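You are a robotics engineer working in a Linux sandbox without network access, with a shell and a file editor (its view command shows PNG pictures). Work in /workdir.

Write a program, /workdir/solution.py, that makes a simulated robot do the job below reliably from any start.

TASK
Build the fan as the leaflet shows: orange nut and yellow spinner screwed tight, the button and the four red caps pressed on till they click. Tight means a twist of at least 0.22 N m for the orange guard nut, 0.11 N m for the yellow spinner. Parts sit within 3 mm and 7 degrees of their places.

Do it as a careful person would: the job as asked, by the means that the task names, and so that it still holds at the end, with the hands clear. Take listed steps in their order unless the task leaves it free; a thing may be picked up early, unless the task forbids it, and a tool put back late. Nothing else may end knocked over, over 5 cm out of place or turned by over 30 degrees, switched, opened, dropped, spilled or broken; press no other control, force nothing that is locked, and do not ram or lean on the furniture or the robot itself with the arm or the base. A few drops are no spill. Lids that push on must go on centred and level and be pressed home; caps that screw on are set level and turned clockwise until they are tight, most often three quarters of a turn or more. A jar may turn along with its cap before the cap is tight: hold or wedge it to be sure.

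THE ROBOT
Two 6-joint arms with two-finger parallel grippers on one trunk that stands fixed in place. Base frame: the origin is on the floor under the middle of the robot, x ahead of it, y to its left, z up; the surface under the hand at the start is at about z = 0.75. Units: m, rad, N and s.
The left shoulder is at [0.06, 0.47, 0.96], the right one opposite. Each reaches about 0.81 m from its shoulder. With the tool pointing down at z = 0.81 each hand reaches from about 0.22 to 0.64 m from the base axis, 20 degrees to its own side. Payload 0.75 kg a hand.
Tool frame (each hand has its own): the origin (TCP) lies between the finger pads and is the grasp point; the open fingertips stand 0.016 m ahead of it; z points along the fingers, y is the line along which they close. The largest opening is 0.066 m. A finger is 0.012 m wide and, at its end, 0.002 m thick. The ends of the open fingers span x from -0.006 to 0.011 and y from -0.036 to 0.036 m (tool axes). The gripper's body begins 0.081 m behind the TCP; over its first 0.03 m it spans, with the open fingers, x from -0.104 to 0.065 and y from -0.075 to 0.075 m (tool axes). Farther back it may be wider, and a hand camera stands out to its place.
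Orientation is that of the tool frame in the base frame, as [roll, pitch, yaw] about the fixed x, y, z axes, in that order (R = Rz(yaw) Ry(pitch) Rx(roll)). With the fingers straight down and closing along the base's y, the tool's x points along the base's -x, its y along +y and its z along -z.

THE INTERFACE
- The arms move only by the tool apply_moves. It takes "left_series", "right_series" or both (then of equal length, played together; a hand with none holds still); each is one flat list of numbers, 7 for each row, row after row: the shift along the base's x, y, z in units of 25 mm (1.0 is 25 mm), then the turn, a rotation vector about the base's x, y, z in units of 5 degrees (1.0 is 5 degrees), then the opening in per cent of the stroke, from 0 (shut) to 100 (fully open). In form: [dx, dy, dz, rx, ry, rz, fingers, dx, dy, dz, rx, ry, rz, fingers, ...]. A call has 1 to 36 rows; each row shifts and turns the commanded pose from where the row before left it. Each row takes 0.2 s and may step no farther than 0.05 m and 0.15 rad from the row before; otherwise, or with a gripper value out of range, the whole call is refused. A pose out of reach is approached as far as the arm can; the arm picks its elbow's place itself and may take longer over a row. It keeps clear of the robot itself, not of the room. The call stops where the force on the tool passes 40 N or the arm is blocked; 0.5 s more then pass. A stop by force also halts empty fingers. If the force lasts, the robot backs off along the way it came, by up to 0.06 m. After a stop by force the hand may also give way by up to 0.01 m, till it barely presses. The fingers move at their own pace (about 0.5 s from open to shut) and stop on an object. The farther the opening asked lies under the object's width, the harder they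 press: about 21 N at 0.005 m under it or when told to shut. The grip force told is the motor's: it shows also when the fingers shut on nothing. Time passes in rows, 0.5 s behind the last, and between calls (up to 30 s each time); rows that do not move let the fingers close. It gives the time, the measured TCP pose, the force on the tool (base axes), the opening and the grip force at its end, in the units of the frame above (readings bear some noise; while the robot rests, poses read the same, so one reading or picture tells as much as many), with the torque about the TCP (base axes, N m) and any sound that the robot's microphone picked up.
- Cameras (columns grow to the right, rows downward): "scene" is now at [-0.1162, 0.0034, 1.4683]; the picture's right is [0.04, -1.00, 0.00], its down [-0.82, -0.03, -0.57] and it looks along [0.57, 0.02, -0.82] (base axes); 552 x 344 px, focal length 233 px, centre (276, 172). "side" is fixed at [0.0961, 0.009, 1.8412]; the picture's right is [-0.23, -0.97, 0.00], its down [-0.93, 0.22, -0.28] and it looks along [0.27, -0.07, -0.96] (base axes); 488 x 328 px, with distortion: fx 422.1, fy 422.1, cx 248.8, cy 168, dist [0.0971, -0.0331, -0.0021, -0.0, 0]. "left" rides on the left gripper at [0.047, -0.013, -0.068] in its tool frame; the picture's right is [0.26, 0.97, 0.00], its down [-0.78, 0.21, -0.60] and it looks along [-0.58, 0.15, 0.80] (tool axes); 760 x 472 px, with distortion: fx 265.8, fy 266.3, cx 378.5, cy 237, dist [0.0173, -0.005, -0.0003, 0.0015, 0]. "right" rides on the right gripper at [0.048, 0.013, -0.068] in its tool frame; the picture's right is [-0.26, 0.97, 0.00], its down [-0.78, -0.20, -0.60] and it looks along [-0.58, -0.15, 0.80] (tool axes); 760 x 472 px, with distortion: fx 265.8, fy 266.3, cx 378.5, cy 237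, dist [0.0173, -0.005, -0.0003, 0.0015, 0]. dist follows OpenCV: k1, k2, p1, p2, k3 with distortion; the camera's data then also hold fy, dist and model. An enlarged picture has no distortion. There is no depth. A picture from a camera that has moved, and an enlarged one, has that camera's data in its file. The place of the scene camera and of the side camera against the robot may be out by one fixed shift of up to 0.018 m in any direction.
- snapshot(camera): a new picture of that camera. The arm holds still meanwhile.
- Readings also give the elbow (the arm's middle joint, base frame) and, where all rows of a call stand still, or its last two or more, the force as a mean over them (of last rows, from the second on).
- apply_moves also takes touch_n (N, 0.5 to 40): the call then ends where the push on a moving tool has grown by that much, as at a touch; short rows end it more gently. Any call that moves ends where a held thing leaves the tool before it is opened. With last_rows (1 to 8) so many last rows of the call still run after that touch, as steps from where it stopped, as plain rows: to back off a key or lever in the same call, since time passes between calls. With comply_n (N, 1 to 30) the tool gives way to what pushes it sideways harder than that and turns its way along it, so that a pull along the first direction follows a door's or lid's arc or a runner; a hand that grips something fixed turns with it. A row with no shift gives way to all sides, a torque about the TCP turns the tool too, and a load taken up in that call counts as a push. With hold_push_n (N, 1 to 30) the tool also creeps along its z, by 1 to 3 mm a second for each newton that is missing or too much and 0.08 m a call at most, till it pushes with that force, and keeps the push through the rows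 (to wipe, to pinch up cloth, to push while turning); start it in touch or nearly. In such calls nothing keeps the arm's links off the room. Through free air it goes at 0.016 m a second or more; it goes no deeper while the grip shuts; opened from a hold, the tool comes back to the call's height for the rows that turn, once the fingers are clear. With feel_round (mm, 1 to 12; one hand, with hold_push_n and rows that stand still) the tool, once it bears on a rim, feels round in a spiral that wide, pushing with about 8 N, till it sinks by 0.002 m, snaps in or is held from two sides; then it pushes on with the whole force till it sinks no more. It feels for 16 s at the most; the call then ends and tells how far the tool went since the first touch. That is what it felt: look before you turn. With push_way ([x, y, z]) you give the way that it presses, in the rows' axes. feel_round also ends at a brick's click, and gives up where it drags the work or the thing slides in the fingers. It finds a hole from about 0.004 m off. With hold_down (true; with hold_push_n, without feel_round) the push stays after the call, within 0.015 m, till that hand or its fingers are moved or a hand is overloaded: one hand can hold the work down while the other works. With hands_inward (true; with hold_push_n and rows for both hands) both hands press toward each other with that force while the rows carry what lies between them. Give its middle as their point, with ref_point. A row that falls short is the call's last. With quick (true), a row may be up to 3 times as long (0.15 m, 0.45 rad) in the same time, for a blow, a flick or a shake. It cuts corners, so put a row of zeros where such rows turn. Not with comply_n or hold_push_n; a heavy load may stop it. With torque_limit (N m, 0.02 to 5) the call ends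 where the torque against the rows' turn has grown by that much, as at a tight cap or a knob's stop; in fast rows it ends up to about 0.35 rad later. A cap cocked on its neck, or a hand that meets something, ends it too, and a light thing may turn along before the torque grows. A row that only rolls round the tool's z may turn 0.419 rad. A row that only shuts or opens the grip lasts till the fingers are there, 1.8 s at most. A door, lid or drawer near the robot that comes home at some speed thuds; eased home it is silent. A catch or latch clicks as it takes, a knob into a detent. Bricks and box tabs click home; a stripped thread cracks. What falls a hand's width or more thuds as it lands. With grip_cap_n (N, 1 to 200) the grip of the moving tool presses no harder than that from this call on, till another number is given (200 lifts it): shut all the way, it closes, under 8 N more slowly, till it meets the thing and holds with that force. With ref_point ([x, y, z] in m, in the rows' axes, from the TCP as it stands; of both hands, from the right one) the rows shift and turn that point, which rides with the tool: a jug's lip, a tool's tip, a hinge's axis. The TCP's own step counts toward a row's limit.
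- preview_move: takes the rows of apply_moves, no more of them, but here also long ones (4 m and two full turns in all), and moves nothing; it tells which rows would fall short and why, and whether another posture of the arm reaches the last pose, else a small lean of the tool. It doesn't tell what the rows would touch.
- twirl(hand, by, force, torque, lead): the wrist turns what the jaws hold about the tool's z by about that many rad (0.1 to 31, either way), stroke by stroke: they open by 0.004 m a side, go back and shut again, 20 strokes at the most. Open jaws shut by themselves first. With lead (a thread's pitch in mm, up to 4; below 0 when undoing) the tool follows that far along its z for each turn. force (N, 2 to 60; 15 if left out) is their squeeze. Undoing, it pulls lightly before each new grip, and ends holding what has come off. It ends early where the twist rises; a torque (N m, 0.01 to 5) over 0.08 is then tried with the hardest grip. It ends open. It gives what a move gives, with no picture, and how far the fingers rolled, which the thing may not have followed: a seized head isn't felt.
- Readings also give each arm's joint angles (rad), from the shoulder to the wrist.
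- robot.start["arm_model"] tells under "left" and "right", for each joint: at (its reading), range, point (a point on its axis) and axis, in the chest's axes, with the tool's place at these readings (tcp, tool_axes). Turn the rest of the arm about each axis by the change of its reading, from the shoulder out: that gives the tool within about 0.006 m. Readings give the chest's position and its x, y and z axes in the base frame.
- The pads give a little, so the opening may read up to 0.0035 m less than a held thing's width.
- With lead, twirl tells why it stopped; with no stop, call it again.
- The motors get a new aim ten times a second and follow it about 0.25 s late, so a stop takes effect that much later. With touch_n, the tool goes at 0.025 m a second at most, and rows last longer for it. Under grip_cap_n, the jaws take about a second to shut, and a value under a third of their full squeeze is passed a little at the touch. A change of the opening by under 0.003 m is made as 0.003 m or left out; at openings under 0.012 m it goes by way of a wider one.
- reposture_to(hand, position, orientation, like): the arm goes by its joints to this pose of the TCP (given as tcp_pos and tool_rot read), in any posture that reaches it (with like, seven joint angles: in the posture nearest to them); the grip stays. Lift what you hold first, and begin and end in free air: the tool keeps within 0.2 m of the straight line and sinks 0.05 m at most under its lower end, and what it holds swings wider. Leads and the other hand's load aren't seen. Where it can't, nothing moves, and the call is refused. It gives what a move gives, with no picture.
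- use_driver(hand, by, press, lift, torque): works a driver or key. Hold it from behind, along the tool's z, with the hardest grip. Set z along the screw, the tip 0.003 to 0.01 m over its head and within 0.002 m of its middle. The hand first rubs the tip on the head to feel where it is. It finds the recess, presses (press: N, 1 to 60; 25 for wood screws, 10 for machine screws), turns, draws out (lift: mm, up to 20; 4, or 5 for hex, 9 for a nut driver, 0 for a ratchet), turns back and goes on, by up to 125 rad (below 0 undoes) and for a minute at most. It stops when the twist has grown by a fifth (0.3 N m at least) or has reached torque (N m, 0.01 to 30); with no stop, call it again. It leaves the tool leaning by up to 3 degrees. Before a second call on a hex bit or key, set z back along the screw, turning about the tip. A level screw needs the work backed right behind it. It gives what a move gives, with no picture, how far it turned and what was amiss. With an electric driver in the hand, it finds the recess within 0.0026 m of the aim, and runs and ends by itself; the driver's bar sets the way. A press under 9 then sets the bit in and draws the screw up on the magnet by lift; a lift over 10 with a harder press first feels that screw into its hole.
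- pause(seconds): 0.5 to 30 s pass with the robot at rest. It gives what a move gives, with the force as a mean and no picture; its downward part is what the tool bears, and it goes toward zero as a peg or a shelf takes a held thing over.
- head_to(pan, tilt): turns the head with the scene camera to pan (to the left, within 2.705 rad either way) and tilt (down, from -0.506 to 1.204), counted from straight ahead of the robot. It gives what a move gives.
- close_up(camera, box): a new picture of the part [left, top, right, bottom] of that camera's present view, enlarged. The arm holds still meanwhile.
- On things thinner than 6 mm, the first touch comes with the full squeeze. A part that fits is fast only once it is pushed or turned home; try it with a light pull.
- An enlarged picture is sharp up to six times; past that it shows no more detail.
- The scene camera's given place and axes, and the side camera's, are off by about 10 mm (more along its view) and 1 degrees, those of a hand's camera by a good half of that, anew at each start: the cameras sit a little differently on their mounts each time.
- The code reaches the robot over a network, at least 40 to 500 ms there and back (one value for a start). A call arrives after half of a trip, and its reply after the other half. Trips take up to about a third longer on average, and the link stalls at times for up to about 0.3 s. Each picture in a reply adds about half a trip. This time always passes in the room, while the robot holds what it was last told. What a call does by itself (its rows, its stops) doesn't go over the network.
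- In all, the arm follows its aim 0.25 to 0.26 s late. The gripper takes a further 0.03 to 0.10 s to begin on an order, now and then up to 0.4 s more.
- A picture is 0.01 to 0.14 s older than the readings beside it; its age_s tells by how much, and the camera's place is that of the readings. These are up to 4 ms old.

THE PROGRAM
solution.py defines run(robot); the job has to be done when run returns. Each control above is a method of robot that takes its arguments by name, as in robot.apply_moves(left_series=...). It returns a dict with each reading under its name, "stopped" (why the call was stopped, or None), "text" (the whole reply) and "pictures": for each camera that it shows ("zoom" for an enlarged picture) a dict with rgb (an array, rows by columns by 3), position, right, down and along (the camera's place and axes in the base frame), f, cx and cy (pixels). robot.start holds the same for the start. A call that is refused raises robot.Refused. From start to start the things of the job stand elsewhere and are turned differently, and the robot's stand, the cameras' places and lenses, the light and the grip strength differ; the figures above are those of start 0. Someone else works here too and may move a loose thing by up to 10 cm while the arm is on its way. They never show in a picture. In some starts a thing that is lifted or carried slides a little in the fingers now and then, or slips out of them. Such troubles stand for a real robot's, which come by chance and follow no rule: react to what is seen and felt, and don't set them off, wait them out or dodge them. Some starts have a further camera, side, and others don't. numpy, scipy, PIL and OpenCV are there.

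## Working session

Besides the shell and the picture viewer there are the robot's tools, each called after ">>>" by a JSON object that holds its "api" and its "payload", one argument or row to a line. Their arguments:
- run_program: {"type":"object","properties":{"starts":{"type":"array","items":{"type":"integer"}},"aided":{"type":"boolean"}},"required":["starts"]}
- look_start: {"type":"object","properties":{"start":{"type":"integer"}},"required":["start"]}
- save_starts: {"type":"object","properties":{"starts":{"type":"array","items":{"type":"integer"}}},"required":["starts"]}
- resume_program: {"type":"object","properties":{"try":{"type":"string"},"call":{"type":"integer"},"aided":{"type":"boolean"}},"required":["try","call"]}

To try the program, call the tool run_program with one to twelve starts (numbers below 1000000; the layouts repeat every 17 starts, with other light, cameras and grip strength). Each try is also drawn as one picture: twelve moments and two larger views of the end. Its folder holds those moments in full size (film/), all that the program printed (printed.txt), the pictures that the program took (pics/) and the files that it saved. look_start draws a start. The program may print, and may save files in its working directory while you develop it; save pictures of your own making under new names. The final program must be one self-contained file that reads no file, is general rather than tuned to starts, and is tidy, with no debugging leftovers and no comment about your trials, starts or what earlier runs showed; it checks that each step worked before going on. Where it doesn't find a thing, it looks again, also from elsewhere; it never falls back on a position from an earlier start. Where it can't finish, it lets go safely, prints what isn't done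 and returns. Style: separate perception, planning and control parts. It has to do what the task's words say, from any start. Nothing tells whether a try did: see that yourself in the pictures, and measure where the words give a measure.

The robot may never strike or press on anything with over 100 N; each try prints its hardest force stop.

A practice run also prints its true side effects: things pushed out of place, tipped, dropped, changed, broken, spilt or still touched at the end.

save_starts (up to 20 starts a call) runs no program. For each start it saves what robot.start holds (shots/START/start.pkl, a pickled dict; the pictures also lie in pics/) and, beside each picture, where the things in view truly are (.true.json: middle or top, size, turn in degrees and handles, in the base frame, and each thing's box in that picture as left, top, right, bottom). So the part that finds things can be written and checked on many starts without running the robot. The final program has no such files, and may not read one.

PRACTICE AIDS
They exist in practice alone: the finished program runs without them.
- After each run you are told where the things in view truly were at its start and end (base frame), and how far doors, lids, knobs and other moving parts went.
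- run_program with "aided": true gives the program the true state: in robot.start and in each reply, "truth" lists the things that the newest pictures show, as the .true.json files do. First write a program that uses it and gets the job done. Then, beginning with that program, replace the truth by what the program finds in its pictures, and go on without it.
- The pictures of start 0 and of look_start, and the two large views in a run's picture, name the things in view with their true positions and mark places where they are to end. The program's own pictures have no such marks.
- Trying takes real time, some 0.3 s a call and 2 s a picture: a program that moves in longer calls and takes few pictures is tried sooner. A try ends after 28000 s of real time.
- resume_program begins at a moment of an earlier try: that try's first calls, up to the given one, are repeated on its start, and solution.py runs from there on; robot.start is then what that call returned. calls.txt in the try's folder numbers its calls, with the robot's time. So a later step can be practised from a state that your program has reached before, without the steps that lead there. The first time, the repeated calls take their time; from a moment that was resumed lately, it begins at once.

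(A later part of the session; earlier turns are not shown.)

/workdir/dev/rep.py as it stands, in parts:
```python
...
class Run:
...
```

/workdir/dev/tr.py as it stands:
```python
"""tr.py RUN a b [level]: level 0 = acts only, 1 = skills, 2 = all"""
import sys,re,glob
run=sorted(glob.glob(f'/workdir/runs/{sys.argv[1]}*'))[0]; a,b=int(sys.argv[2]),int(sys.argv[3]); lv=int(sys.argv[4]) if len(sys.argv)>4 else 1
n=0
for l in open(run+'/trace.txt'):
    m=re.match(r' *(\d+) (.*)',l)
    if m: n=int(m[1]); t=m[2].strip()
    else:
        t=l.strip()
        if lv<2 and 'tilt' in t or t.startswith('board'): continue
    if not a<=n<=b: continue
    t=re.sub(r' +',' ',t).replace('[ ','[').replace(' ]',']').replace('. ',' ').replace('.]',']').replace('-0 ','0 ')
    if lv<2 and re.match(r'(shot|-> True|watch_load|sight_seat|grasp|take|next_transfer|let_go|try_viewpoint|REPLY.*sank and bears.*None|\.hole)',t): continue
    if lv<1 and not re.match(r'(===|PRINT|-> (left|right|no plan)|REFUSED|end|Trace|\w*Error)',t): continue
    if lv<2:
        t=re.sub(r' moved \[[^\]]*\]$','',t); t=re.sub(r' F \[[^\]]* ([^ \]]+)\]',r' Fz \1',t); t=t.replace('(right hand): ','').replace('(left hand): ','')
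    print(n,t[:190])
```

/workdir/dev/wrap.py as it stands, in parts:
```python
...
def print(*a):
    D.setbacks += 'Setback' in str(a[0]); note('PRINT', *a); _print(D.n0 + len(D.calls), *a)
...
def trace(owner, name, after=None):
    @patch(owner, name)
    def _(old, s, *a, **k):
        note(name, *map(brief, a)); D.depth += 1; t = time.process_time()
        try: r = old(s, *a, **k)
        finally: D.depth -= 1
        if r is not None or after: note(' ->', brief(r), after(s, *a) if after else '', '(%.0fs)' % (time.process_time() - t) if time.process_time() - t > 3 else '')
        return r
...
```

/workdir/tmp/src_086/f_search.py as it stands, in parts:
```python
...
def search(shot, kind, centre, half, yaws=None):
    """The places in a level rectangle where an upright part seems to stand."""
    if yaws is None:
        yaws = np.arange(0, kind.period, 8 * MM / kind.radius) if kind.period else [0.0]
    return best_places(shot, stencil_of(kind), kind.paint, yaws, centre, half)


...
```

View /workdir/runs/086_start162/film.png

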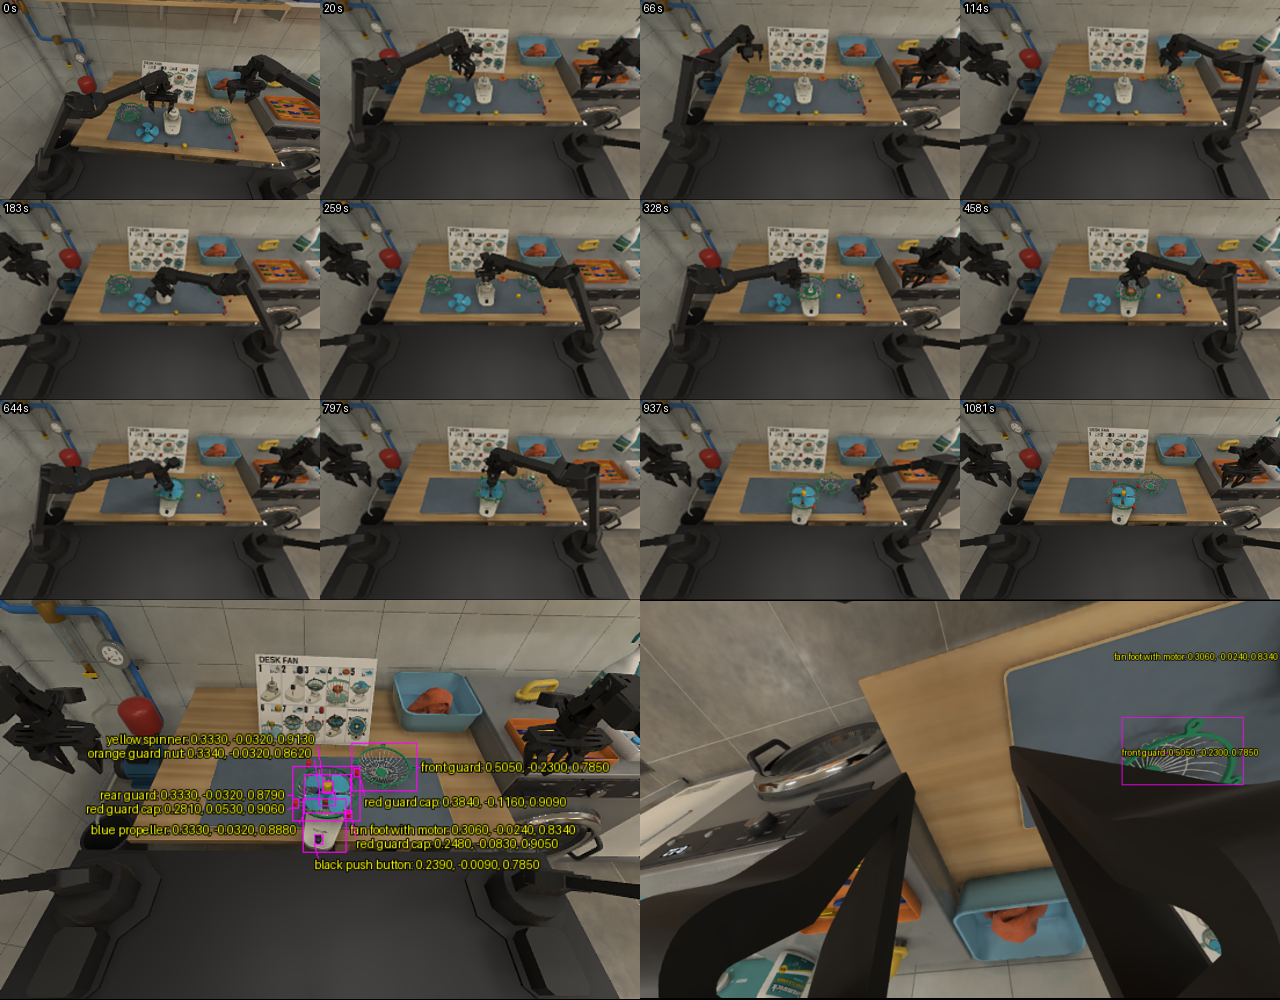

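```bash
cd /workdir && python dev/tr.py 086_start162 506 582 2 | cut -c1-185 | grep -v "sight_seat\|watch_load\|^[0-9]* ->$"; cat > tmp/t162.py <<'E'
exec(open('/workdir/dev/rep.py').read())
r=Run('086_start162'); C=r.L['calls']
for i in list(range(506,600)):
    n,k,rep=C[i]
    if n!='snapshot': continue
    s=''
    for o in rep.get('truth') or []:
        if o['name'] in ('rear guard','front guard'):
            s+=' | %s %s yaw %s tilt %s'%(o['name'][:5],o['centre'],o['yaw'],o['tilt'])
    print(i+1,s)
print([(i+1,C[i][2].get('heard')) for i in range(500,707) if C[i][2].get('heard')])
E
python tmp/t162.py
```

```text
506 shot 61 right 2
506  0.55/216 rear guard [384.6 -79.4 849.9] tilt 0.7 yaw 166.5 err [-0.1 -2.4 -2.7] tilt 0 yaw -13.0 moved [-0.8 -2.2 -2.1 0 0.7 -1.5]
506  0.72/190 spinner [385.1 -79.9 898.8] tilt 2.1 yaw 163.2 err [0.4 -3.1 -3.7] tilt 0 moved [-0.1 -0.4 -6.2 1.5 0.8 1.1]
506 -> -0.0011
506 === act 14 cpu 132 wall 1197
506 next_transfer
506 -> right front guard [561.2 -388 753.8] tilt 3.7 yaw 29.3 err [-1.3 -3.1 -2.2] tilt 4 yaw 29.0 tilt 0 cost 0.7 step 5
506 take right front guard [561.2 -388 753.8] tilt 3.7 yaw 29.3 err [-1.3 -3.1 -2.2] tilt 4 yaw 29.0 tilt 0 cost 0.7 step 5
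506 grasp right front guard [561.2 -388 753.8] tilt 3.7 yaw 29.3 err [-1.3 -3.1 -2.2] tilt 4 yaw 29.0 tilt 0 cost 0.7 step 5
508 shot 62 right 1
508  0.69/277 front guard [561.2 -388.1 753.4] tilt 4.0 yaw 29.4 err [-1.3 -3.3 -2.6] tilt 4 yaw 29.0 moved [3.5 -1.5 -3.6 2.4 3.2 0]
508  0.69/277 front guard [561.2 -388.1 753.4] tilt 4.0 yaw 29.4 err [-1.3 -3.3 -2.7] tilt 4 yaw 29.0 moved [0 -0.1 -0.4 0.1 0.3 0.1]
513 creep left 0.8 miss [-0.1 -0.6 -0.8] turn [0.1 0 -0.3] F [1.4 -0.4 3.7]
514 shut 38.6 moved [-0.9 0.3 -0.5]
514 -> True
517 shot 63 right 1
517  0.77/257 front guard [560.8 -388.7 798.3] tilt 3.7 yaw 29.3 err [-0.7 -2.7 -2.7] tilt 3 yaw 29.0 moved [-1 0.1 0.2 0 0 0.2]
517  0.77/256 front guard [560.8 -388.7 798.3] tilt 3.7 yaw 29.3 err [-0.7 -2.7 -2.7] tilt 3 yaw 29.0 moved [-1 0.1 0.2 0 0 0.2]
517  0.77/256 front guard [560.8 -388.7 798.3] tilt 3.6 yaw 29.3 err [-0.7 -2.7 -2.7] tilt 3 yaw 29.0 moved [-1 0.1 6.2 -0.1 0 0.2]
517  0.77/256 front guard [560.8 -388.7 798.3] tilt 3.6 yaw 29.3 err [-0.7 -2.7 -2.7] tilt 3 yaw 29.0 moved [-1 0.1 12.2 -0.1 0 0.2]
517 -> held [3.5 0.1 62.1] [0.3 -0.1 -57.3] o 38.6
517 -> True
517 bring_home front guard
519 shot 64 right 1
519  0.18/60 front guard [385 -76.8 955.2] tilt 1.8 yaw 78.4 err [-0.5 -5.5 -0.9] tilt 12 yaw 80.0 moved [2.4 1.9 -1.4 1.6 -1.8 1.4]
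519  0.78/258 front guard [390.7 -71.3 956.1] tilt 11.6 yaw 79.6 err [1.7 -3.2 -0.4] tilt 12 yaw 80.0 moved [8.1 7.4 -0.4 8.1 -9.2 2.1]
519  0.24/81 front guard [387.8 -74.2 953.8] tilt 6.8 yaw 78.9 err [0.5 -4.5 -2.4] tilt 12 yaw 80.0 moved [5.3 4.5 3.3 4.9 -5.7 1.7]
519  0.14/47 front guard [387.5 -74.3 947.4] tilt 4.2 yaw 78.0 err [1.3 -4 -8.6] tilt 12 yaw 80.0 moved [5 4.4 2.9 3.5 -3.4 1]
519 -> held [-7.5 -0.9 62.3] [12.5 0.9 -55.9] o 38.6
519  0.02/5 rear guard [384.3 -79.1 852.1] tilt 0.0 yaw 166.5 err [51.3 -48.1 0.5] tilt 2 yaw -14.0 moved [-0.3 0.3 0.1 0 0 0]
519  0.03/7 rear guard [383.9 -79.8 852.2] tilt 0.0 yaw 137.6 err [50.9 -48.8 0.6] tilt 2 yaw -14.0 moved [-0.4 -0.7 0.1 0 0 0.1]
519  0.12/24 rear guard [410.9 -94.8 853.3] tilt 0.1 yaw 177.4 err [77.8 -63.9 1.7] tilt 2 yaw -14.0 moved [1.3 -0.5 1.3 0 -0.1 4]
519  0.10/19 rear guard [412.5 -95.4 853.1] tilt 0.1 yaw 179.8 err [79.5 -64.4 1.5] tilt 2 yaw -14.0 moved [1.6 -0.5 -0.1 0 0 -0.1]
519  0.41/20 rear guard [482.1 -3.8 851.9] tilt 0.4 yaw 162.6 err [149.3 27.1 0.3] tilt 2 yaw -14.0 moved [2.5 0.6 -0.1 0.2 0.4 -0.2]
519  0.40/19 rear guard [481.6 -2.5 851.9] tilt 0.5 yaw 173.1 err [148.8 28.5 0.3] tilt 2 yaw -14.0 moved [-0.5 1.3 0.1 0 0.1 2.5]
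519  0.02/5 rear guard [384.3 -79.1 852.1] tilt 0.0 yaw 166.5 err [51.3 -48.1 0.5] tilt 2 yaw -14.0 moved [-0.3 0.3 0.1 0 0 0]
519  0.03/7 rear guard [383.9 -79.8 852.2] tilt 0.0 yaw 137.6 err [50.9 -48.8 0.6] tilt 2 yaw -14.0 moved [-0.4 -0.7 0.1 0 0 0.1]
520 insert front guard [0 0 0]
527 creep left 0.8 miss [-0.4 -0.4 -0.8] turn [-0.5 0.5 0.2] F [9.2 11.2 1.6]
528 shot 65 right 1
528  0.76/250 front guard [385.3 -78.5 917.7] tilt 0.5 yaw 166.2 err [0.4 -2.7 -0.3] tilt 0 yaw 166.0 moved [0 0 -0.1 0 0 -0.1]
528  0.76/250 front guard [385.3 -78.5 917.7] tilt 0.5 yaw 166.2 err [0.4 -2.7 -0.3] tilt 0 yaw 166.0 moved [0 0 -0.1 0 0 -0.1]
528  0.76/250 front guard [385.3 -78.5 917.7] tilt 0.5 yaw 166.2 err [0.4 -2.7 -0.3] tilt 0 yaw 166.0 moved [0 0 5.9 0 0 -0.1]
528  0.76/250 front guard [385.3 -78.5 917.7] tilt 0.5 yaw 166.2 err [0.4 -2.7 -0.3] tilt 0 yaw 166.0 moved [0 0 11.9 0 0 -0.1]
528 -> held [-7.6 -0.9 62.4] [12.5 0.9 -55.9] o 38.6
535 creep left -0.8 miss [2.4 -0.3 0.8] turn [-0.4 0.5 -0.3] F [9 14.3 1]
536 REPLY 2 (right hand): it sank and bears again, or is held from two sides; None
536 push 4.0 0.4 {'feel_round': 4.0} moved [3.7 -4.4 -22.3 0.6 -1.6 -0.8] F [-4.8 -6.9 -2.5] ['[0.003, -0.0031, -0.0071]']
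537 -> True
537 let_go right 0.0660
541 === act 15 cpu 135 wall 1244
541 height_on_seat front guard
542 shot 66 right 1
542  0.00/1 rear guard [384.4 -79.5 852] tilt 0.0 yaw 166.5 err [51.4 -48.5 0.4] tilt 2 yaw -14.0 moved [-0.2 -0.1 0 0 0 0]
542  0.94/225 rear guard [334.6 -33.7 851.2] tilt 1.3 yaw 166.3 err [0.9 -2.8 -0.4] tilt 2 yaw -14.0 moved [0 0.6 -0.8 0.1 -1.3 0.1]
542  0.64/205 front guard [333.7 -33.8 886.7] tilt 1.2 yaw 166.2 err [-171.9 196.1 129.7] tilt 180 yaw -52.0 moved [-0.1 0 1.5 0.1 0.1 0.5]
542  0.68/206 front guard [333.6 -33.9 885.7] tilt 2.3 yaw 166.3 err [-172.5 195.8 128.6] tilt 180 yaw -52.0 moved [-3.2 3.4 0.5 -0.5 1.2 0.6]
542  0.63/202 front guard [333.7 -33.8 886.7] tilt 1.2 yaw 166.3 err [-171.9 196.1 129.7] tilt 180 yaw -52.0 moved [-3.1 3.6 1.5 -0.9 2.2 0.5]
542 -> -0.0066
542 === act 16 cpu 135 wall 1247
542 next_transfer
542 plan_station
542 -> [336.7 -33.5 756.2]
542 -> right cap [391 -482.1 750.6] tilt 0.0 yaw 0.0 err [-4 -0.1 0.6] tilt 0 tilt -8 cost 0.1 step 6
542 take right cap [391 -482.1 750.6] tilt 0.0 yaw 0.0 err [-4 -0.1 0.6] tilt 0 tilt -8 cost 0.1 step 6
542 grasp right cap [391 -482.1 750.6] tilt 0.0 yaw 0.0 err [-4 -0.1 0.6] tilt 0 tilt -8 cost 0.1 step 6
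545 shot 67 right 2
545 .s 1.00/246 cap [393 -484.8 749.1] tilt 0.3 yaw 0.0 err [-2 -2.8 -0.9] tilt 0
545 .hole 0.03
551 creep left -0.1 miss [0.2 -0.1 0.1] turn [-0.4 0.1 -0.1] F [1.6 0.7 3.8]
552 shut 15.0 moved [-0.4 -0.2 -0.4]
552 -> True
556 shot 68 right 2
556  0.98/266 cap [390.1 -484.9 792.8] tilt 0.3 yaw 0.8 err [-1.9 -2.9 -1.2] tilt 0 moved [-0.5 0.1 -0.6 0.3 0.1 0.9]
556 -> held [1.8 0.1 23.1] [7.7 0.2 -56.8] o 15.0
556 -> True
556 bring_home cap
560 shot 69 right 2
560  0.96/224 cap [250.6 -85 937.2] tilt 0.6 yaw 41.3 err [0.5 -2.9 0.2] tilt 2 moved [0.3 0.1 -1.1 -0.2 1.1 -0.1]
560 -> held [1.5 -0.1 24.2] [6.8 -0.4 -56.9] o 15.0
560  0.71/202 group [334.2 -33.6 851] tilt 1.3 yaw 166.4 moved [-0.4 0.1 -1 0.6 -1.1 0.1]
561 insert cap [0 0 0]
566 creep left 0.4 miss [0.1 0.3 -0.4] turn [0 0 -0.2] F [1.9 0.4 3.2]
568 shot 70 right 2
568  0.94/222 cap [248.8 -85.2 915.8] tilt 1.1 yaw 46.2 err [0.6 -2.3 -0.2] tilt 2 moved [0.1 0.1 -0.2 0 0.3 -0.3]
568 -> held [1.3 -0.1 24.4] [6.7 -0.6 -56.9] o 15.0
568  0.65/116 group [333.7 -33.3 851.1] tilt 1.1 yaw 166.4 moved [-0.5 0.3 -0.9 0.8 -0.7 0]
572 creep left 0.3 miss [0.4 -0.1 -0.3] turn [0.1 0.2 0.1] F [0.5 0.2 4]
573 REPLY 2 (right hand): it sank and bears again, or is held from two sides; snap
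573 push 10 0.4 {'feel_round': 4.0} moved [0 -0.5 -11.5 0 0 0.3] F [-1.1 -2.8 -0.6] ['[0.0002, -0.0004, -0.0008]']
573 -> True
573 let_go right 0.0420
577 === act 17 cpu 137 wall 1282
577 height_on_seat cap
579 shot 71 right 2
579  0.80/327 group [334 -33.7 851.3] tilt 1.2 yaw 166.4 moved [0.3 -0.4 -0.7 0.4 -1.1 -0]
579  0.97/282 cap [248.4 -85.5 896.3] tilt 2.5 yaw -147.9 err [0 -2.6 0.3] tilt 2 moved [-0.2 0 1.5 0.3 -1.2 0.5]
579 -> 0.0011
579 === act 18 cpu 137 wall 1285
579 next_transfer
579 -> right cap [376.7 -399.9 757.3] tilt 0.1 yaw -0.0 err [-3.3 -0.9 0.3] tilt 0 tilt -8 cost 0.1 step 7
579 take right cap [376.7 -399.9 757.3] tilt 0.1 yaw -0.0 err [-3.3 -0.9 0.3] tilt 0 tilt -8 cost 0.1 step 7
579 grasp right cap [376.7 -399.9 757.3] tilt 0.1 yaw -0.0 err [-3.3 -0.9 0.3] tilt 0 tilt -8 cost 0.1 step 7
582 shot 72 right 2
582 .s 1.00/243 cap [377.9 -401.3 756.9] tilt 0.4 yaw -0.0 err [-2.1 -2.4 -0.1] tilt 0
582 .hole 0.02
508  | rear  [0.385, -0.077, 0.88] yaw -13.0 tilt 0 | front [0.564, -0.386, 0.784] yaw 29.0 tilt 4
517  | rear  [0.385, -0.077, 0.88] yaw -13.0 tilt 0 | front [0.563, -0.387, 0.829] yaw 29.0 tilt 3
519  | rear  [0.333, -0.031, 0.879] yaw -14.0 tilt 2 | front [0.385, -0.072, 0.984] yaw 80.0 tilt 12
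528  | rear  [0.333, -0.031, 0.879] yaw -14.0 tilt 2 | front [0.385, -0.076, 0.946] yaw 166.0 tilt 0
542  | rear  [0.333, -0.031, 0.879] yaw -14.0 tilt 2 | front [0.505, -0.23, 0.785] yaw -52.0 tilt 180
544  | rear  [0.333, -0.031, 0.879] yaw -14.0 tilt 2 | front [0.505, -0.23, 0.785] yaw -52.0 tilt 180
555  | rear  [0.333, -0.031, 0.879] yaw -14.0 tilt 2 | front [0.505, -0.23, 0.785] yaw -52.0 tilt 180
559  | rear  [0.333, -0.031, 0.879] yaw -14.0 tilt 2 | front [0.505, -0.23, 0.785] yaw -52.0 tilt 180
567  | rear  [0.333, -0.031, 0.879] yaw -14.0 tilt 2 | front [0.505, -0.23, 0.785] yaw -52.0 tilt 180
578  | rear  [0.333, -0.031, 0.879] yaw -14.0 tilt 2 | front [0.505, -0.23, 0.785] yaw -52.0 tilt 180
581  | rear  [0.333, -0.031, 0.879] yaw -14.0 tilt 2 | front [0.505, -0.23, 0.785] yaw -52.0 tilt 180
592  | rear  [0.333, -0.031, 0.879] yaw -14.0 tilt 2 | front [0.505, -0.23, 0.785] yaw -52.0 tilt 180
595  | rear  [0.333, -0.031, 0.879] yaw -14.0 tilt 2 | front [0.505, -0.23, 0.785] yaw -52.0 tilt 180
[(573, 'snap'), (610, 'snap'), (658, 'snap'), (700, 'snap')]
```

```bash
cd /workdir && cat > tmp/fh.py <<'E'
import re,glob
rows=[];fl=[]
for d in sorted(glob.glob('/workdir/runs/0[678]*')):
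    try: L=open(d+'/trace.txt').read().splitlines()
    except: continue
    for i,l in enumerate(L):
        if 'height_on_seat front guard' in l:
            for k in range(i+1,min(i+60,len(L))):
                m=re.search(r'^ *\d+ +-> *(-?[\d.e-]+|None)? *$',L[k])
                if m:
                    sh=[re.search(r'([\d.]+)/(\d+)',x)[1] for x in L[i:k] if re.search(r'[\d.]+/\d+ +front guard',x)]
                    rows.append((float(m[1])*1000 if m[1] and m[1]!='None' else 99,d[-12:],max(sh) if sh else None)); break
        if 'bring_home front guard' in l:
            seg=[]
            for x in L[i+1:i+40]:
                if 'insert' in x or 'PRINT' in x: break
                m=re.search(r'([\d.]+)/(\d+) +rear guard.*err \[(.*?)\]',x)
                if m: seg.append((float(m[1]),int(m[2])))
            if seg: fl.append((max(seg),len(seg),d[-12:],l.split()[0]))
rows.sort(); print(len(rows),[(round(a,1),b,c) for a,b,c in rows[:8]],[(round(a,1),b,c) for a,b,c in rows[-8:]])
fl.sort(); print(len(fl),fl[:14])
E
python tmp/fh.py; grep -n -i "front" src/c_shapes.py src/i_holds.py src/l_crew.py src/f_unseated.py src/d_world.py | head -40
```

```text
132 [(-6.6, '086_start162', '0.68'), (-5.1, '081_start103', '0.68'), (-5.0, '086_start159', '0.67'), (-4.3, '/069_start65', '0.77'), (-3.0, '/081_start99', '0.73'), (-2.9, '/065_start43', '0.80'), (-2.8, '/068_start50', '0.80'), (-2.5, '/060_start19', '0.71')] [(0.7, '/073_start92', '0.60'), (0.7, '/081_start98', '0.76'), (1.0, '/060_start18', '0.63'), (99, '/065_start30', '0.69'), (99, '/068_start47', '0.69'), (99, '/068_start54', '0.66'), (99, '/068_start54', '0.69'), (99, '/068_start54', '0.76')]
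132 [((0.41, 20), 8, '086_start162', '517'), ((0.5, 120), 2, '/071_start61', '697'), ((0.5, 124), 1, '/063_start25', '661'), ((0.52, 132), 1, '/073_start91', '545'), ((0.52, 139), 1, '085_start145', '531'), ((0.53, 128), 2, '/081_start95', '700'), ((0.53, 141), 1, '085_start152', '600'), ((0.54, 129), 1, '/063_start34', '607'), ((0.54, 129), 2, '083_start130', '628'), ((0.54, 135), 1, '/063_start28', '583'), ((0.55, 142), 2, '081_start100', '616'), ((0.55, 149), 1, '086_start163', '687'), ((0.56, 132), 2, '/068_start54', '708'), ((0.56, 138), 2, '/065_start43', '651')]
src/c_shapes.py:5:WIRES = 32                              # the front guard's radial wires; there is a gap at each lug
src/c_shapes.py:54:def front_guard_mesh():
src/c_shapes.py:118:FRONT = Kind("front guard", front_guard_mesh(), GREEN, np.pi / 2, [(86, 6), (84, 18), (76, 30), (60, 39), (20, 43)])
src/c_shapes.py:126:GUARDS = Kind("guards", joined((REAR.mesh, pose()), (FRONT.mesh, pose(42.1 * MM * UP))), GREEN, np.pi / 2)
src/i_holds.py:37:         FRONT: Grip(51 * MM, 40 * MM), PROPELLER: Grip(24.5 * MM, 32.2 * MM), NUT: Grip(10 * MM, 47.7 * MM),
src/i_holds.py:51:    return turns_about_z(np.arange(4) * np.pi / 2 if kind in (REAR, FRONT) else YAWS)
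src/i_holds.py:58:    ways = list(itertools.product(YAWS[:6] if kind in (REAR, FRONT) else [0.0],
src/i_holds.py:153:    turns = likenesses(step.kind) if step.kind in (REAR, FRONT) else turns_about_z(np.arange(72) * 5 * DEG)
src/i_holds.py:223:    margin = [55 * MM, -61 * MM] if kind is FRONT else min(kind.radius, 40 * MM) + 15 * MM
src/l_crew.py:127:                find_missing(shot, self.world, (REAR, PROPELLER, FRONT), 0.3)
src/f_unseated.py:54:    best, best_share = None, 0.35 if kind is FRONT else 0.5
src/d_world.py:25:         Step(FRONT, pose(137.1 * MM * UP), 30 * MM, 12.7 * MM),
src/d_world.py:66:        if step.kind in (FRONT, CAP):
```

```bash
cd /workdir && python dev/tr.py 086_start124 1 1250 0 | cut -c1-175 | grep -v "==="; python dev/tr.py 086_start124 505 690 1 | cut -c1-175 | grep -v "^[0-9]* ->$" | awk '!/propeller \[/ || !seen[$1]++' | head -90
```

```text
66 -> right button [415.5 -88.5 757] tilt 0.2 yaw -10.6 err [3.5 -2.5 -0.5] tilt 0 tilt 22 cost 0.8 step 0 (71s)
108 -> right cap [475.6 -208.3 757.3] tilt 0.2 yaw -0.0 err [1.6 -4.3 0.3] tilt 0 tilt 0 cost 1.4 to [430 -260 757] (5s)
137 -> right spinner [575 -120.3 757.4] tilt 0.0 yaw -0.0 err [3 -5.3 -0.1] tilt 0 tilt 33 cost 6.0 to [430 100 757]
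168 -> right front guard [601.6 -245.6 757] tilt 0.0 yaw -0.6 err [1.6 -5.6 -0] tilt 0 yaw -90.0 tilt 8 cost 1.1 to [610 -400 757]
199 -> right nut [673.7 -114.4 756.6] tilt 0.9 yaw 0.0 err [3.8 -6.4 -0.4] tilt 0 tilt 38 cost 4.7 to [610 -240 757]
231 -> left foot [565.5 40 757.3] tilt 0.4 yaw -178.7 err [6.6 -7.1 0.4] tilt 0 tilt 38 cost 2.7 to [463 -106 757]
267 -> left rear guard [608 355.1 757.2] tilt 0.0 yaw -0.6 err [8 -4.9 -0.4] tilt 0 yaw -90.0 tilt 33 cost 2.1 step 1
283 PRINT Setback: the fan is not where it was.
305 -> left rear guard [651.9 77.3 756.6] tilt 0.1 yaw 42.1 err [4.9 -5.7 -1] tilt 0 yaw -47.0 tilt -33 cost 2.5 step 1
351 -> right nut [615.2 -240.5 755.6] tilt 0.1 yaw -44.9 err [3.2 -7.5 -1.3] tilt 0 tilt 15 cost 0.2 step 2
509 -> left propeller [476.6 211.2 757.2] tilt 0.1 yaw -2.5 err [6.5 -3.8 0.2] tilt 0 tilt 38 cost 2.6 step 3 (8s)
587 PRINT Setback: the propeller does not go onto its seat.
611 -> left propeller [590.9 54.7 756.9] tilt 0.3 yaw -90.5 err [5.9 -4.3 -0.1] tilt 0 tilt -33 cost 2.6 step 3 (8s)
689 PRINT Setback: the propeller does not go onto its seat.
714 -> right nut [390 -84.3 849] tilt 1.2 yaw 125.2 err [6.9 -1.2 -6] tilt 8 tilt 0 cost 10.1 to [455.3 -109.3 853.2] (152s)
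762 -> left propeller [566 53.7 757.2] tilt 0.2 yaw -104.6 err [5 -5.3 0.2] tilt 0 tilt 42 cost 4.4 step 3
791 PRINT Setback: the propeller cannot be brought to its seat as it lies in the hand.
813 -> left propeller [587.1 72.6 756.8] tilt 0.2 yaw -17.1 err [5.1 -4.4 -0.2] tilt 0 tilt 42 cost 4.5 step 3 (9s)
877 PRINT Setback: the propeller does not go onto its seat.
898 -> right nut [408 -116.4 853] tilt 0.9 yaw 97.3 err [0.9 -3.5 -1] tilt 2 tilt 0 cost 10.1 to [455.1 -108.6 852.9] (13s)
946 -> left propeller [573.2 73.6 757] tilt 0.2 yaw 69.7 err [5.1 -4.4 0] tilt 0 tilt -38 cost 4.2 step 3
1026 PRINT Setback: the propeller does not go onto its seat.
1047 -> right nut [389.1 -111.8 855.2] tilt 4.7 yaw 67.4 err [0.5 -2.7 1.3] tilt 5 tilt 0 cost 10.0 to [455.9 -109.5 854.3] (15s)
1099 -> left propeller [587.6 72.2 757.4] tilt 0.3 yaw 73.5 err [5.6 -4.8 0.4] tilt 0 tilt -38 cost 4.5 step 3
1132 PRINT Setback: the propeller cannot be brought to its seat as it lies in the hand.
1152 -> left propeller [588.2 112.6 757.3] tilt 0.2 yaw 75.6 err [5.2 -5.3 0.3] tilt 0 tilt -38 cost 4.4 step 3
1181 PRINT Setback: the propeller cannot be brought to its seat as it lies in the hand.
1205 -> left propeller [592.7 114.2 757.3] tilt 0.2 yaw -1.1 err [5.6 -4.8 0.3] tilt 0 tilt 42 cost 5.7 step 3
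1234 PRINT Setback: the propeller cannot be brought to its seat as it lies in the hand.
1243 PRINT Setback: the left arm stopped: stopped in row 22 the held thing left the tool; the commanded pose is now the measured one.
1243 end cpu 360 wall 2359
507 === act 14 cpu 121 wall 1118
507 height_on_seat nut
509  0.83/505 rear guard [444.3 -103.5 851.4] tilt 0.7 yaw 163.4 err [3 -4.4 -0.2] tilt 1 yaw -127.0
509  0.95/560 rear guard [444.3 -103.5 851.4] tilt 0.7 yaw 142.1 err [2.9 -4.3 -0.2] tilt 1 yaw -127.0
509  0.89/346 nut [444.4 -103.3 852.6] tilt 1.1 yaw 140.5 err [3.3 -5.2 -2.3] tilt 1
509 -> -0.0019
509 === act 15 cpu 121 wall 1121
509 plan_station
509 -> [445.4 -103.9 756.4] (8s)
509 -> left propeller [476.6 211.2 757.2] tilt 0.1 yaw -2.5 err [6.5 -3.8 0.2] tilt 0 tilt 38 cost 2.6 step 3 (8s)
512  0.89/288 propeller [476.3 211.3 757] tilt 0.2 yaw -2.4 err [6.3 -3.7 -0] tilt 0
519 creep left 0.1 miss [-0.5 -0.3 -0.4] turn [0 0.3 0] Fz 2.7
520 shut 30.0
523  0.81/193 propeller [475 212.8 802.1] tilt 0.6 yaw -2.2 err [6.1 -4.3 -0.9] tilt 1
523 -> held [18.5 0.1 32.9] [-35.4 -0.5 -45] o 30.0
523 bring_home propeller
526  0.79/189 propeller [441.3 -104.6 943.6] tilt 0.9 yaw -128.1 err [3.1 -3.5 -1.4] tilt 1
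526 -> held [18.6 0.1 32.9] [-35.4 -0.5 -45] o 30.0
526  0.82/55 rear guard [444.9 -103.2 851.4] tilt 0.1 yaw 140.8 err [3.9 -4.2 -0.2] tilt 1 yaw -127.0
527 insert propeller [0 0 0]
530 creep left -1.9 miss [0.5 -1.1 1.9] turn [-0.5 -0.5 0] Fz 3.1
531  0.81/193 propeller [444.6 -102.4 922.3] tilt 0.8 yaw -129.2 err [3.7 -3.5 -1.7] tilt 1
531 -> held [18.5 0.1 32.9] [-35.4 -0.5 -45.1] o 30.0
531  0.92/76 rear guard [445.1 -103 850.9] tilt 0.7 yaw 142.7 err [3.8 -4 -0.7] tilt 1 yaw -127.0
536 creep left -4.9 miss [0.5 -1.6 4.9] turn [-0.6 -0.7 0.1] Fz 1.2
537 push 4.0 3.0 {} moved [-6.2 1.3 -12.2 -1.8 -1.1 -0.3] Fz 2.9 []
538 push 4.0 0.4 {'feel_round': 4.0} moved [-9.3 3.6 -23.1 0.5 -1 3.9] Fz 5.6 ['[-0.0044, -0.0016, 0.0005]']
539 -> False
543  0.79/191 propeller [444.3 -104.2 944.7] tilt 1.0 yaw -127.5 err [4.1 -4.3 -1.3] tilt 1
543 -> held [18.7 0.2 32.8] [-35.6 -0.8 -44.9] o 30.0
543  0.96/107 rear guard [437.6 -97.6 851.1] tilt 0.2 yaw 137.4 err [5.7 -4.5 -0.5] tilt 1 yaw -128.0
544 insert propeller [0 0 0]
553 creep left -4.1 miss [-1.4 -2.3 4.1] turn [-0.3 -0.1 -0.3] Fz -1.5
554  0.79/189 propeller [439.2 -95.3 919.7] tilt 0.3 yaw -132.2 err [4.2 -3.4 -1.3] tilt 1
554 -> held [18.6 0.3 32.8] [-35.5 -0.8 -44.9] o 30.0
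554  0.76/70 rear guard [436.9 -96.7 850.8] tilt 0.8 yaw 137.0 err [4.5 -3.7 -0.8] tilt 1 yaw -128.0
554  0.93/83 rear guard [436.8 -96.7 850.8] tilt 0.9 yaw 141.6 err [4.4 -3.6 -0.8] tilt 1 yaw -128.0
557 creep left -0.2 miss [0.7 -1.3 0.2] turn [-0.4 -0.3 0.1] Fz 0.2
558 push 4.0 3.0 {} moved [-4.9 1.7 -4 -2.5 -1.6 -0.3] Fz 4.8 []
559 push 4.0 0.4 {'feel_round': 4.0} moved [-9.4 3.1 -36.4 -0.4 -0.5 -0.5] Fz -0.4 ['[-0.0094, 0.0034, -0.0364]']
560 -> False
564  0.77/185 propeller [436.3 -97.6 944.5] tilt 1.2 yaw -128.5 err [4 -3.6 -1.5] tilt 1
564 -> held [18.5 0.3 32.9] [-35.4 -0.8 -45.1] o 30.0
564  0.96/109 rear guard [427.3 -92.9 851.4] tilt 0.2 yaw 136.4 err [4.4 -4.8 -0.2] tilt 1 yaw -132.0
565 insert propeller [0 0 0]
576 creep left -0.8 miss [1 0.3 0.8] turn [0.8 0.1 0.2] Fz 0.3
577  0.78/189 propeller [426.2 -93.4 922.9] tilt 0.9 yaw -128.9 err [3.3 -4.1 -1.1] tilt 1
577 -> held [18.5 0.3 32.9] [-35.3 -0.8 -45.1] o 30.0
577  0.93/81 rear guard [426.9 -92.1 850.5] tilt 0.7 yaw 137.8 err [3.5 -4.1 -1.2] tilt 1 yaw -132.0
577  0.93/80 rear guard [426.9 -92.1 850.4] tilt 0.8 yaw 137.8 err [3.5 -4 -1.3] tilt 1 yaw -132.0
582 creep left -0.8 miss [0.9 -0.6 0.8] turn [0.7 -0.2 0.1] Fz 0.8
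583 push 4.0 3.0 {} moved [-9 0.9 -20.8 -1.7 -1.1 -0.8] Fz 2.7 []
584 push 4.0 0.4 {'feel_round': 4.0} moved [-2.6 0.3 -10.2 -0.5 -0.5 0.5] Fz -1.5 ['[-0.0007, 0.0002, -0.009]']
585 -> False
587 PRINT Setback: the propeller does not go onto its seat.
587 recover
590 === act 16 cpu 133 wall 1282
590 put_back
590 set_down [590 54.3 757] [-1.5 -5.5 37.6]
592  0.81/197 propeller [592.7 53.7 796] tilt 0.4 yaw -90.3 err [5.6 -4.4 -1] tilt 0
592 -> held [18.5 0.3 32.9] [-35.3 -0.8 -45.1] o 30.0
600 creep left -3.4 miss [0.3 -2.2 3.4] turn [-0.5 -0.2 -0.2] Fz 2.3
601 push 2 {} moved [1.3 -1.2 -1 -0.5 -1 -0.1] Fz 6.4 []
606  0.91/306 propeller [590.9 54.7 756.9] tilt 0.3 yaw -90.5 err [5.9 -4.3 -0.1] tilt 0
606 === act 17 cpu 134 wall 1302
606 survey
611  1.00/41 cap [487 -265.2 757] tilt 0.6 yaw -0.0 err [0.9 -5.3 -0.1] tilt 0
611  0.98/42 cap [396.3 -302.3 756.9] tilt 0.4 yaw 0.0 err [0.3 -4.3 -0.1] tilt 0
611  1.00/42 cap [439.4 -309.7 757] tilt 0.6 yaw 0.0 err [0.3 -4.8 -0] tilt 0
611  1.00/42 cap [429.9 -259.7 757.2] tilt 0.6 yaw -0.6 err [1 -3.8 0.2] tilt 0
611  0.95/57 spinner [431.3 103 757.2] tilt 0.2 yaw 45.4 err [5.2 -4 -0.3] tilt 0
611  0.52/273 front guard [609 -399.4 754.8] tilt 2.8 yaw 26.7 err [-0.2 -6.7 -0.2] tilt 3 yaw -63.0
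611  0.92/294 propeller [590.8 53.5 756.8] tilt 0.1 yaw -90.7 err [5.8 -5.5 -0.2] tilt 0
611  0.90/857 rear guard [415.6 -92.9 851.7] tilt 1.0 yaw 132.0 err [2.3 -3.6 0.1] tilt 1 yaw -137.0
611 plan_station
611 -> [417 -94 756.8] (8s)
613  0.93/316 propeller [591 53.6 757.1] tilt 0.2 yaw -90.7 err [5.9 -5.4 0.1] tilt 0
618 creep left 0.4 miss [0.2 0 -0.4] turn [0.5 0.1 -0] Fz 3
620 shut 30.8
623  0.93/244 propeller [590.5 53 803.8] tilt 0.6 yaw -91.2 err [5.4 -5 -0.2] tilt 1
623 -> held [-11.1 -0.1 33] [31.9 0.2 -47.6] o 30.8
623 bring_home propeller
625  0.92/240 propeller [412.8 -94.6 946.4] tilt 1.2 yaw -102.7 err [3.6 -3.4 -0.6] tilt 1
625 -> held [-11.1 -0.1 33.1] [31.9 0.2 -47.6] o 30.8
625  0.93/56 rear guard [417.1 -92.8 850.9] tilt 0.0 yaw 132.7 err [4.1 -3.8 -0.7] tilt 1 yaw -137.0
626 insert propeller [0 0 0]
629 creep left -0.6 miss [0 -0.6 0.6] turn [0 -0.1 0.1] Fz 1.2
630  0.91/236 propeller [416.8 -92.3 923.1] tilt 0.1 yaw -102.4 err [2.8 -3.3 -0.9] tilt 0
630 -> held [-11.1 -0.1 33.1] [31.9 0.2 -47.6] o 30.8
630  0.96/86 rear guard [416.7 -92.9 850.8] tilt 1.1 yaw 132.2 err [3.3 -3.6 -0.8] tilt 1 yaw -137.0
```

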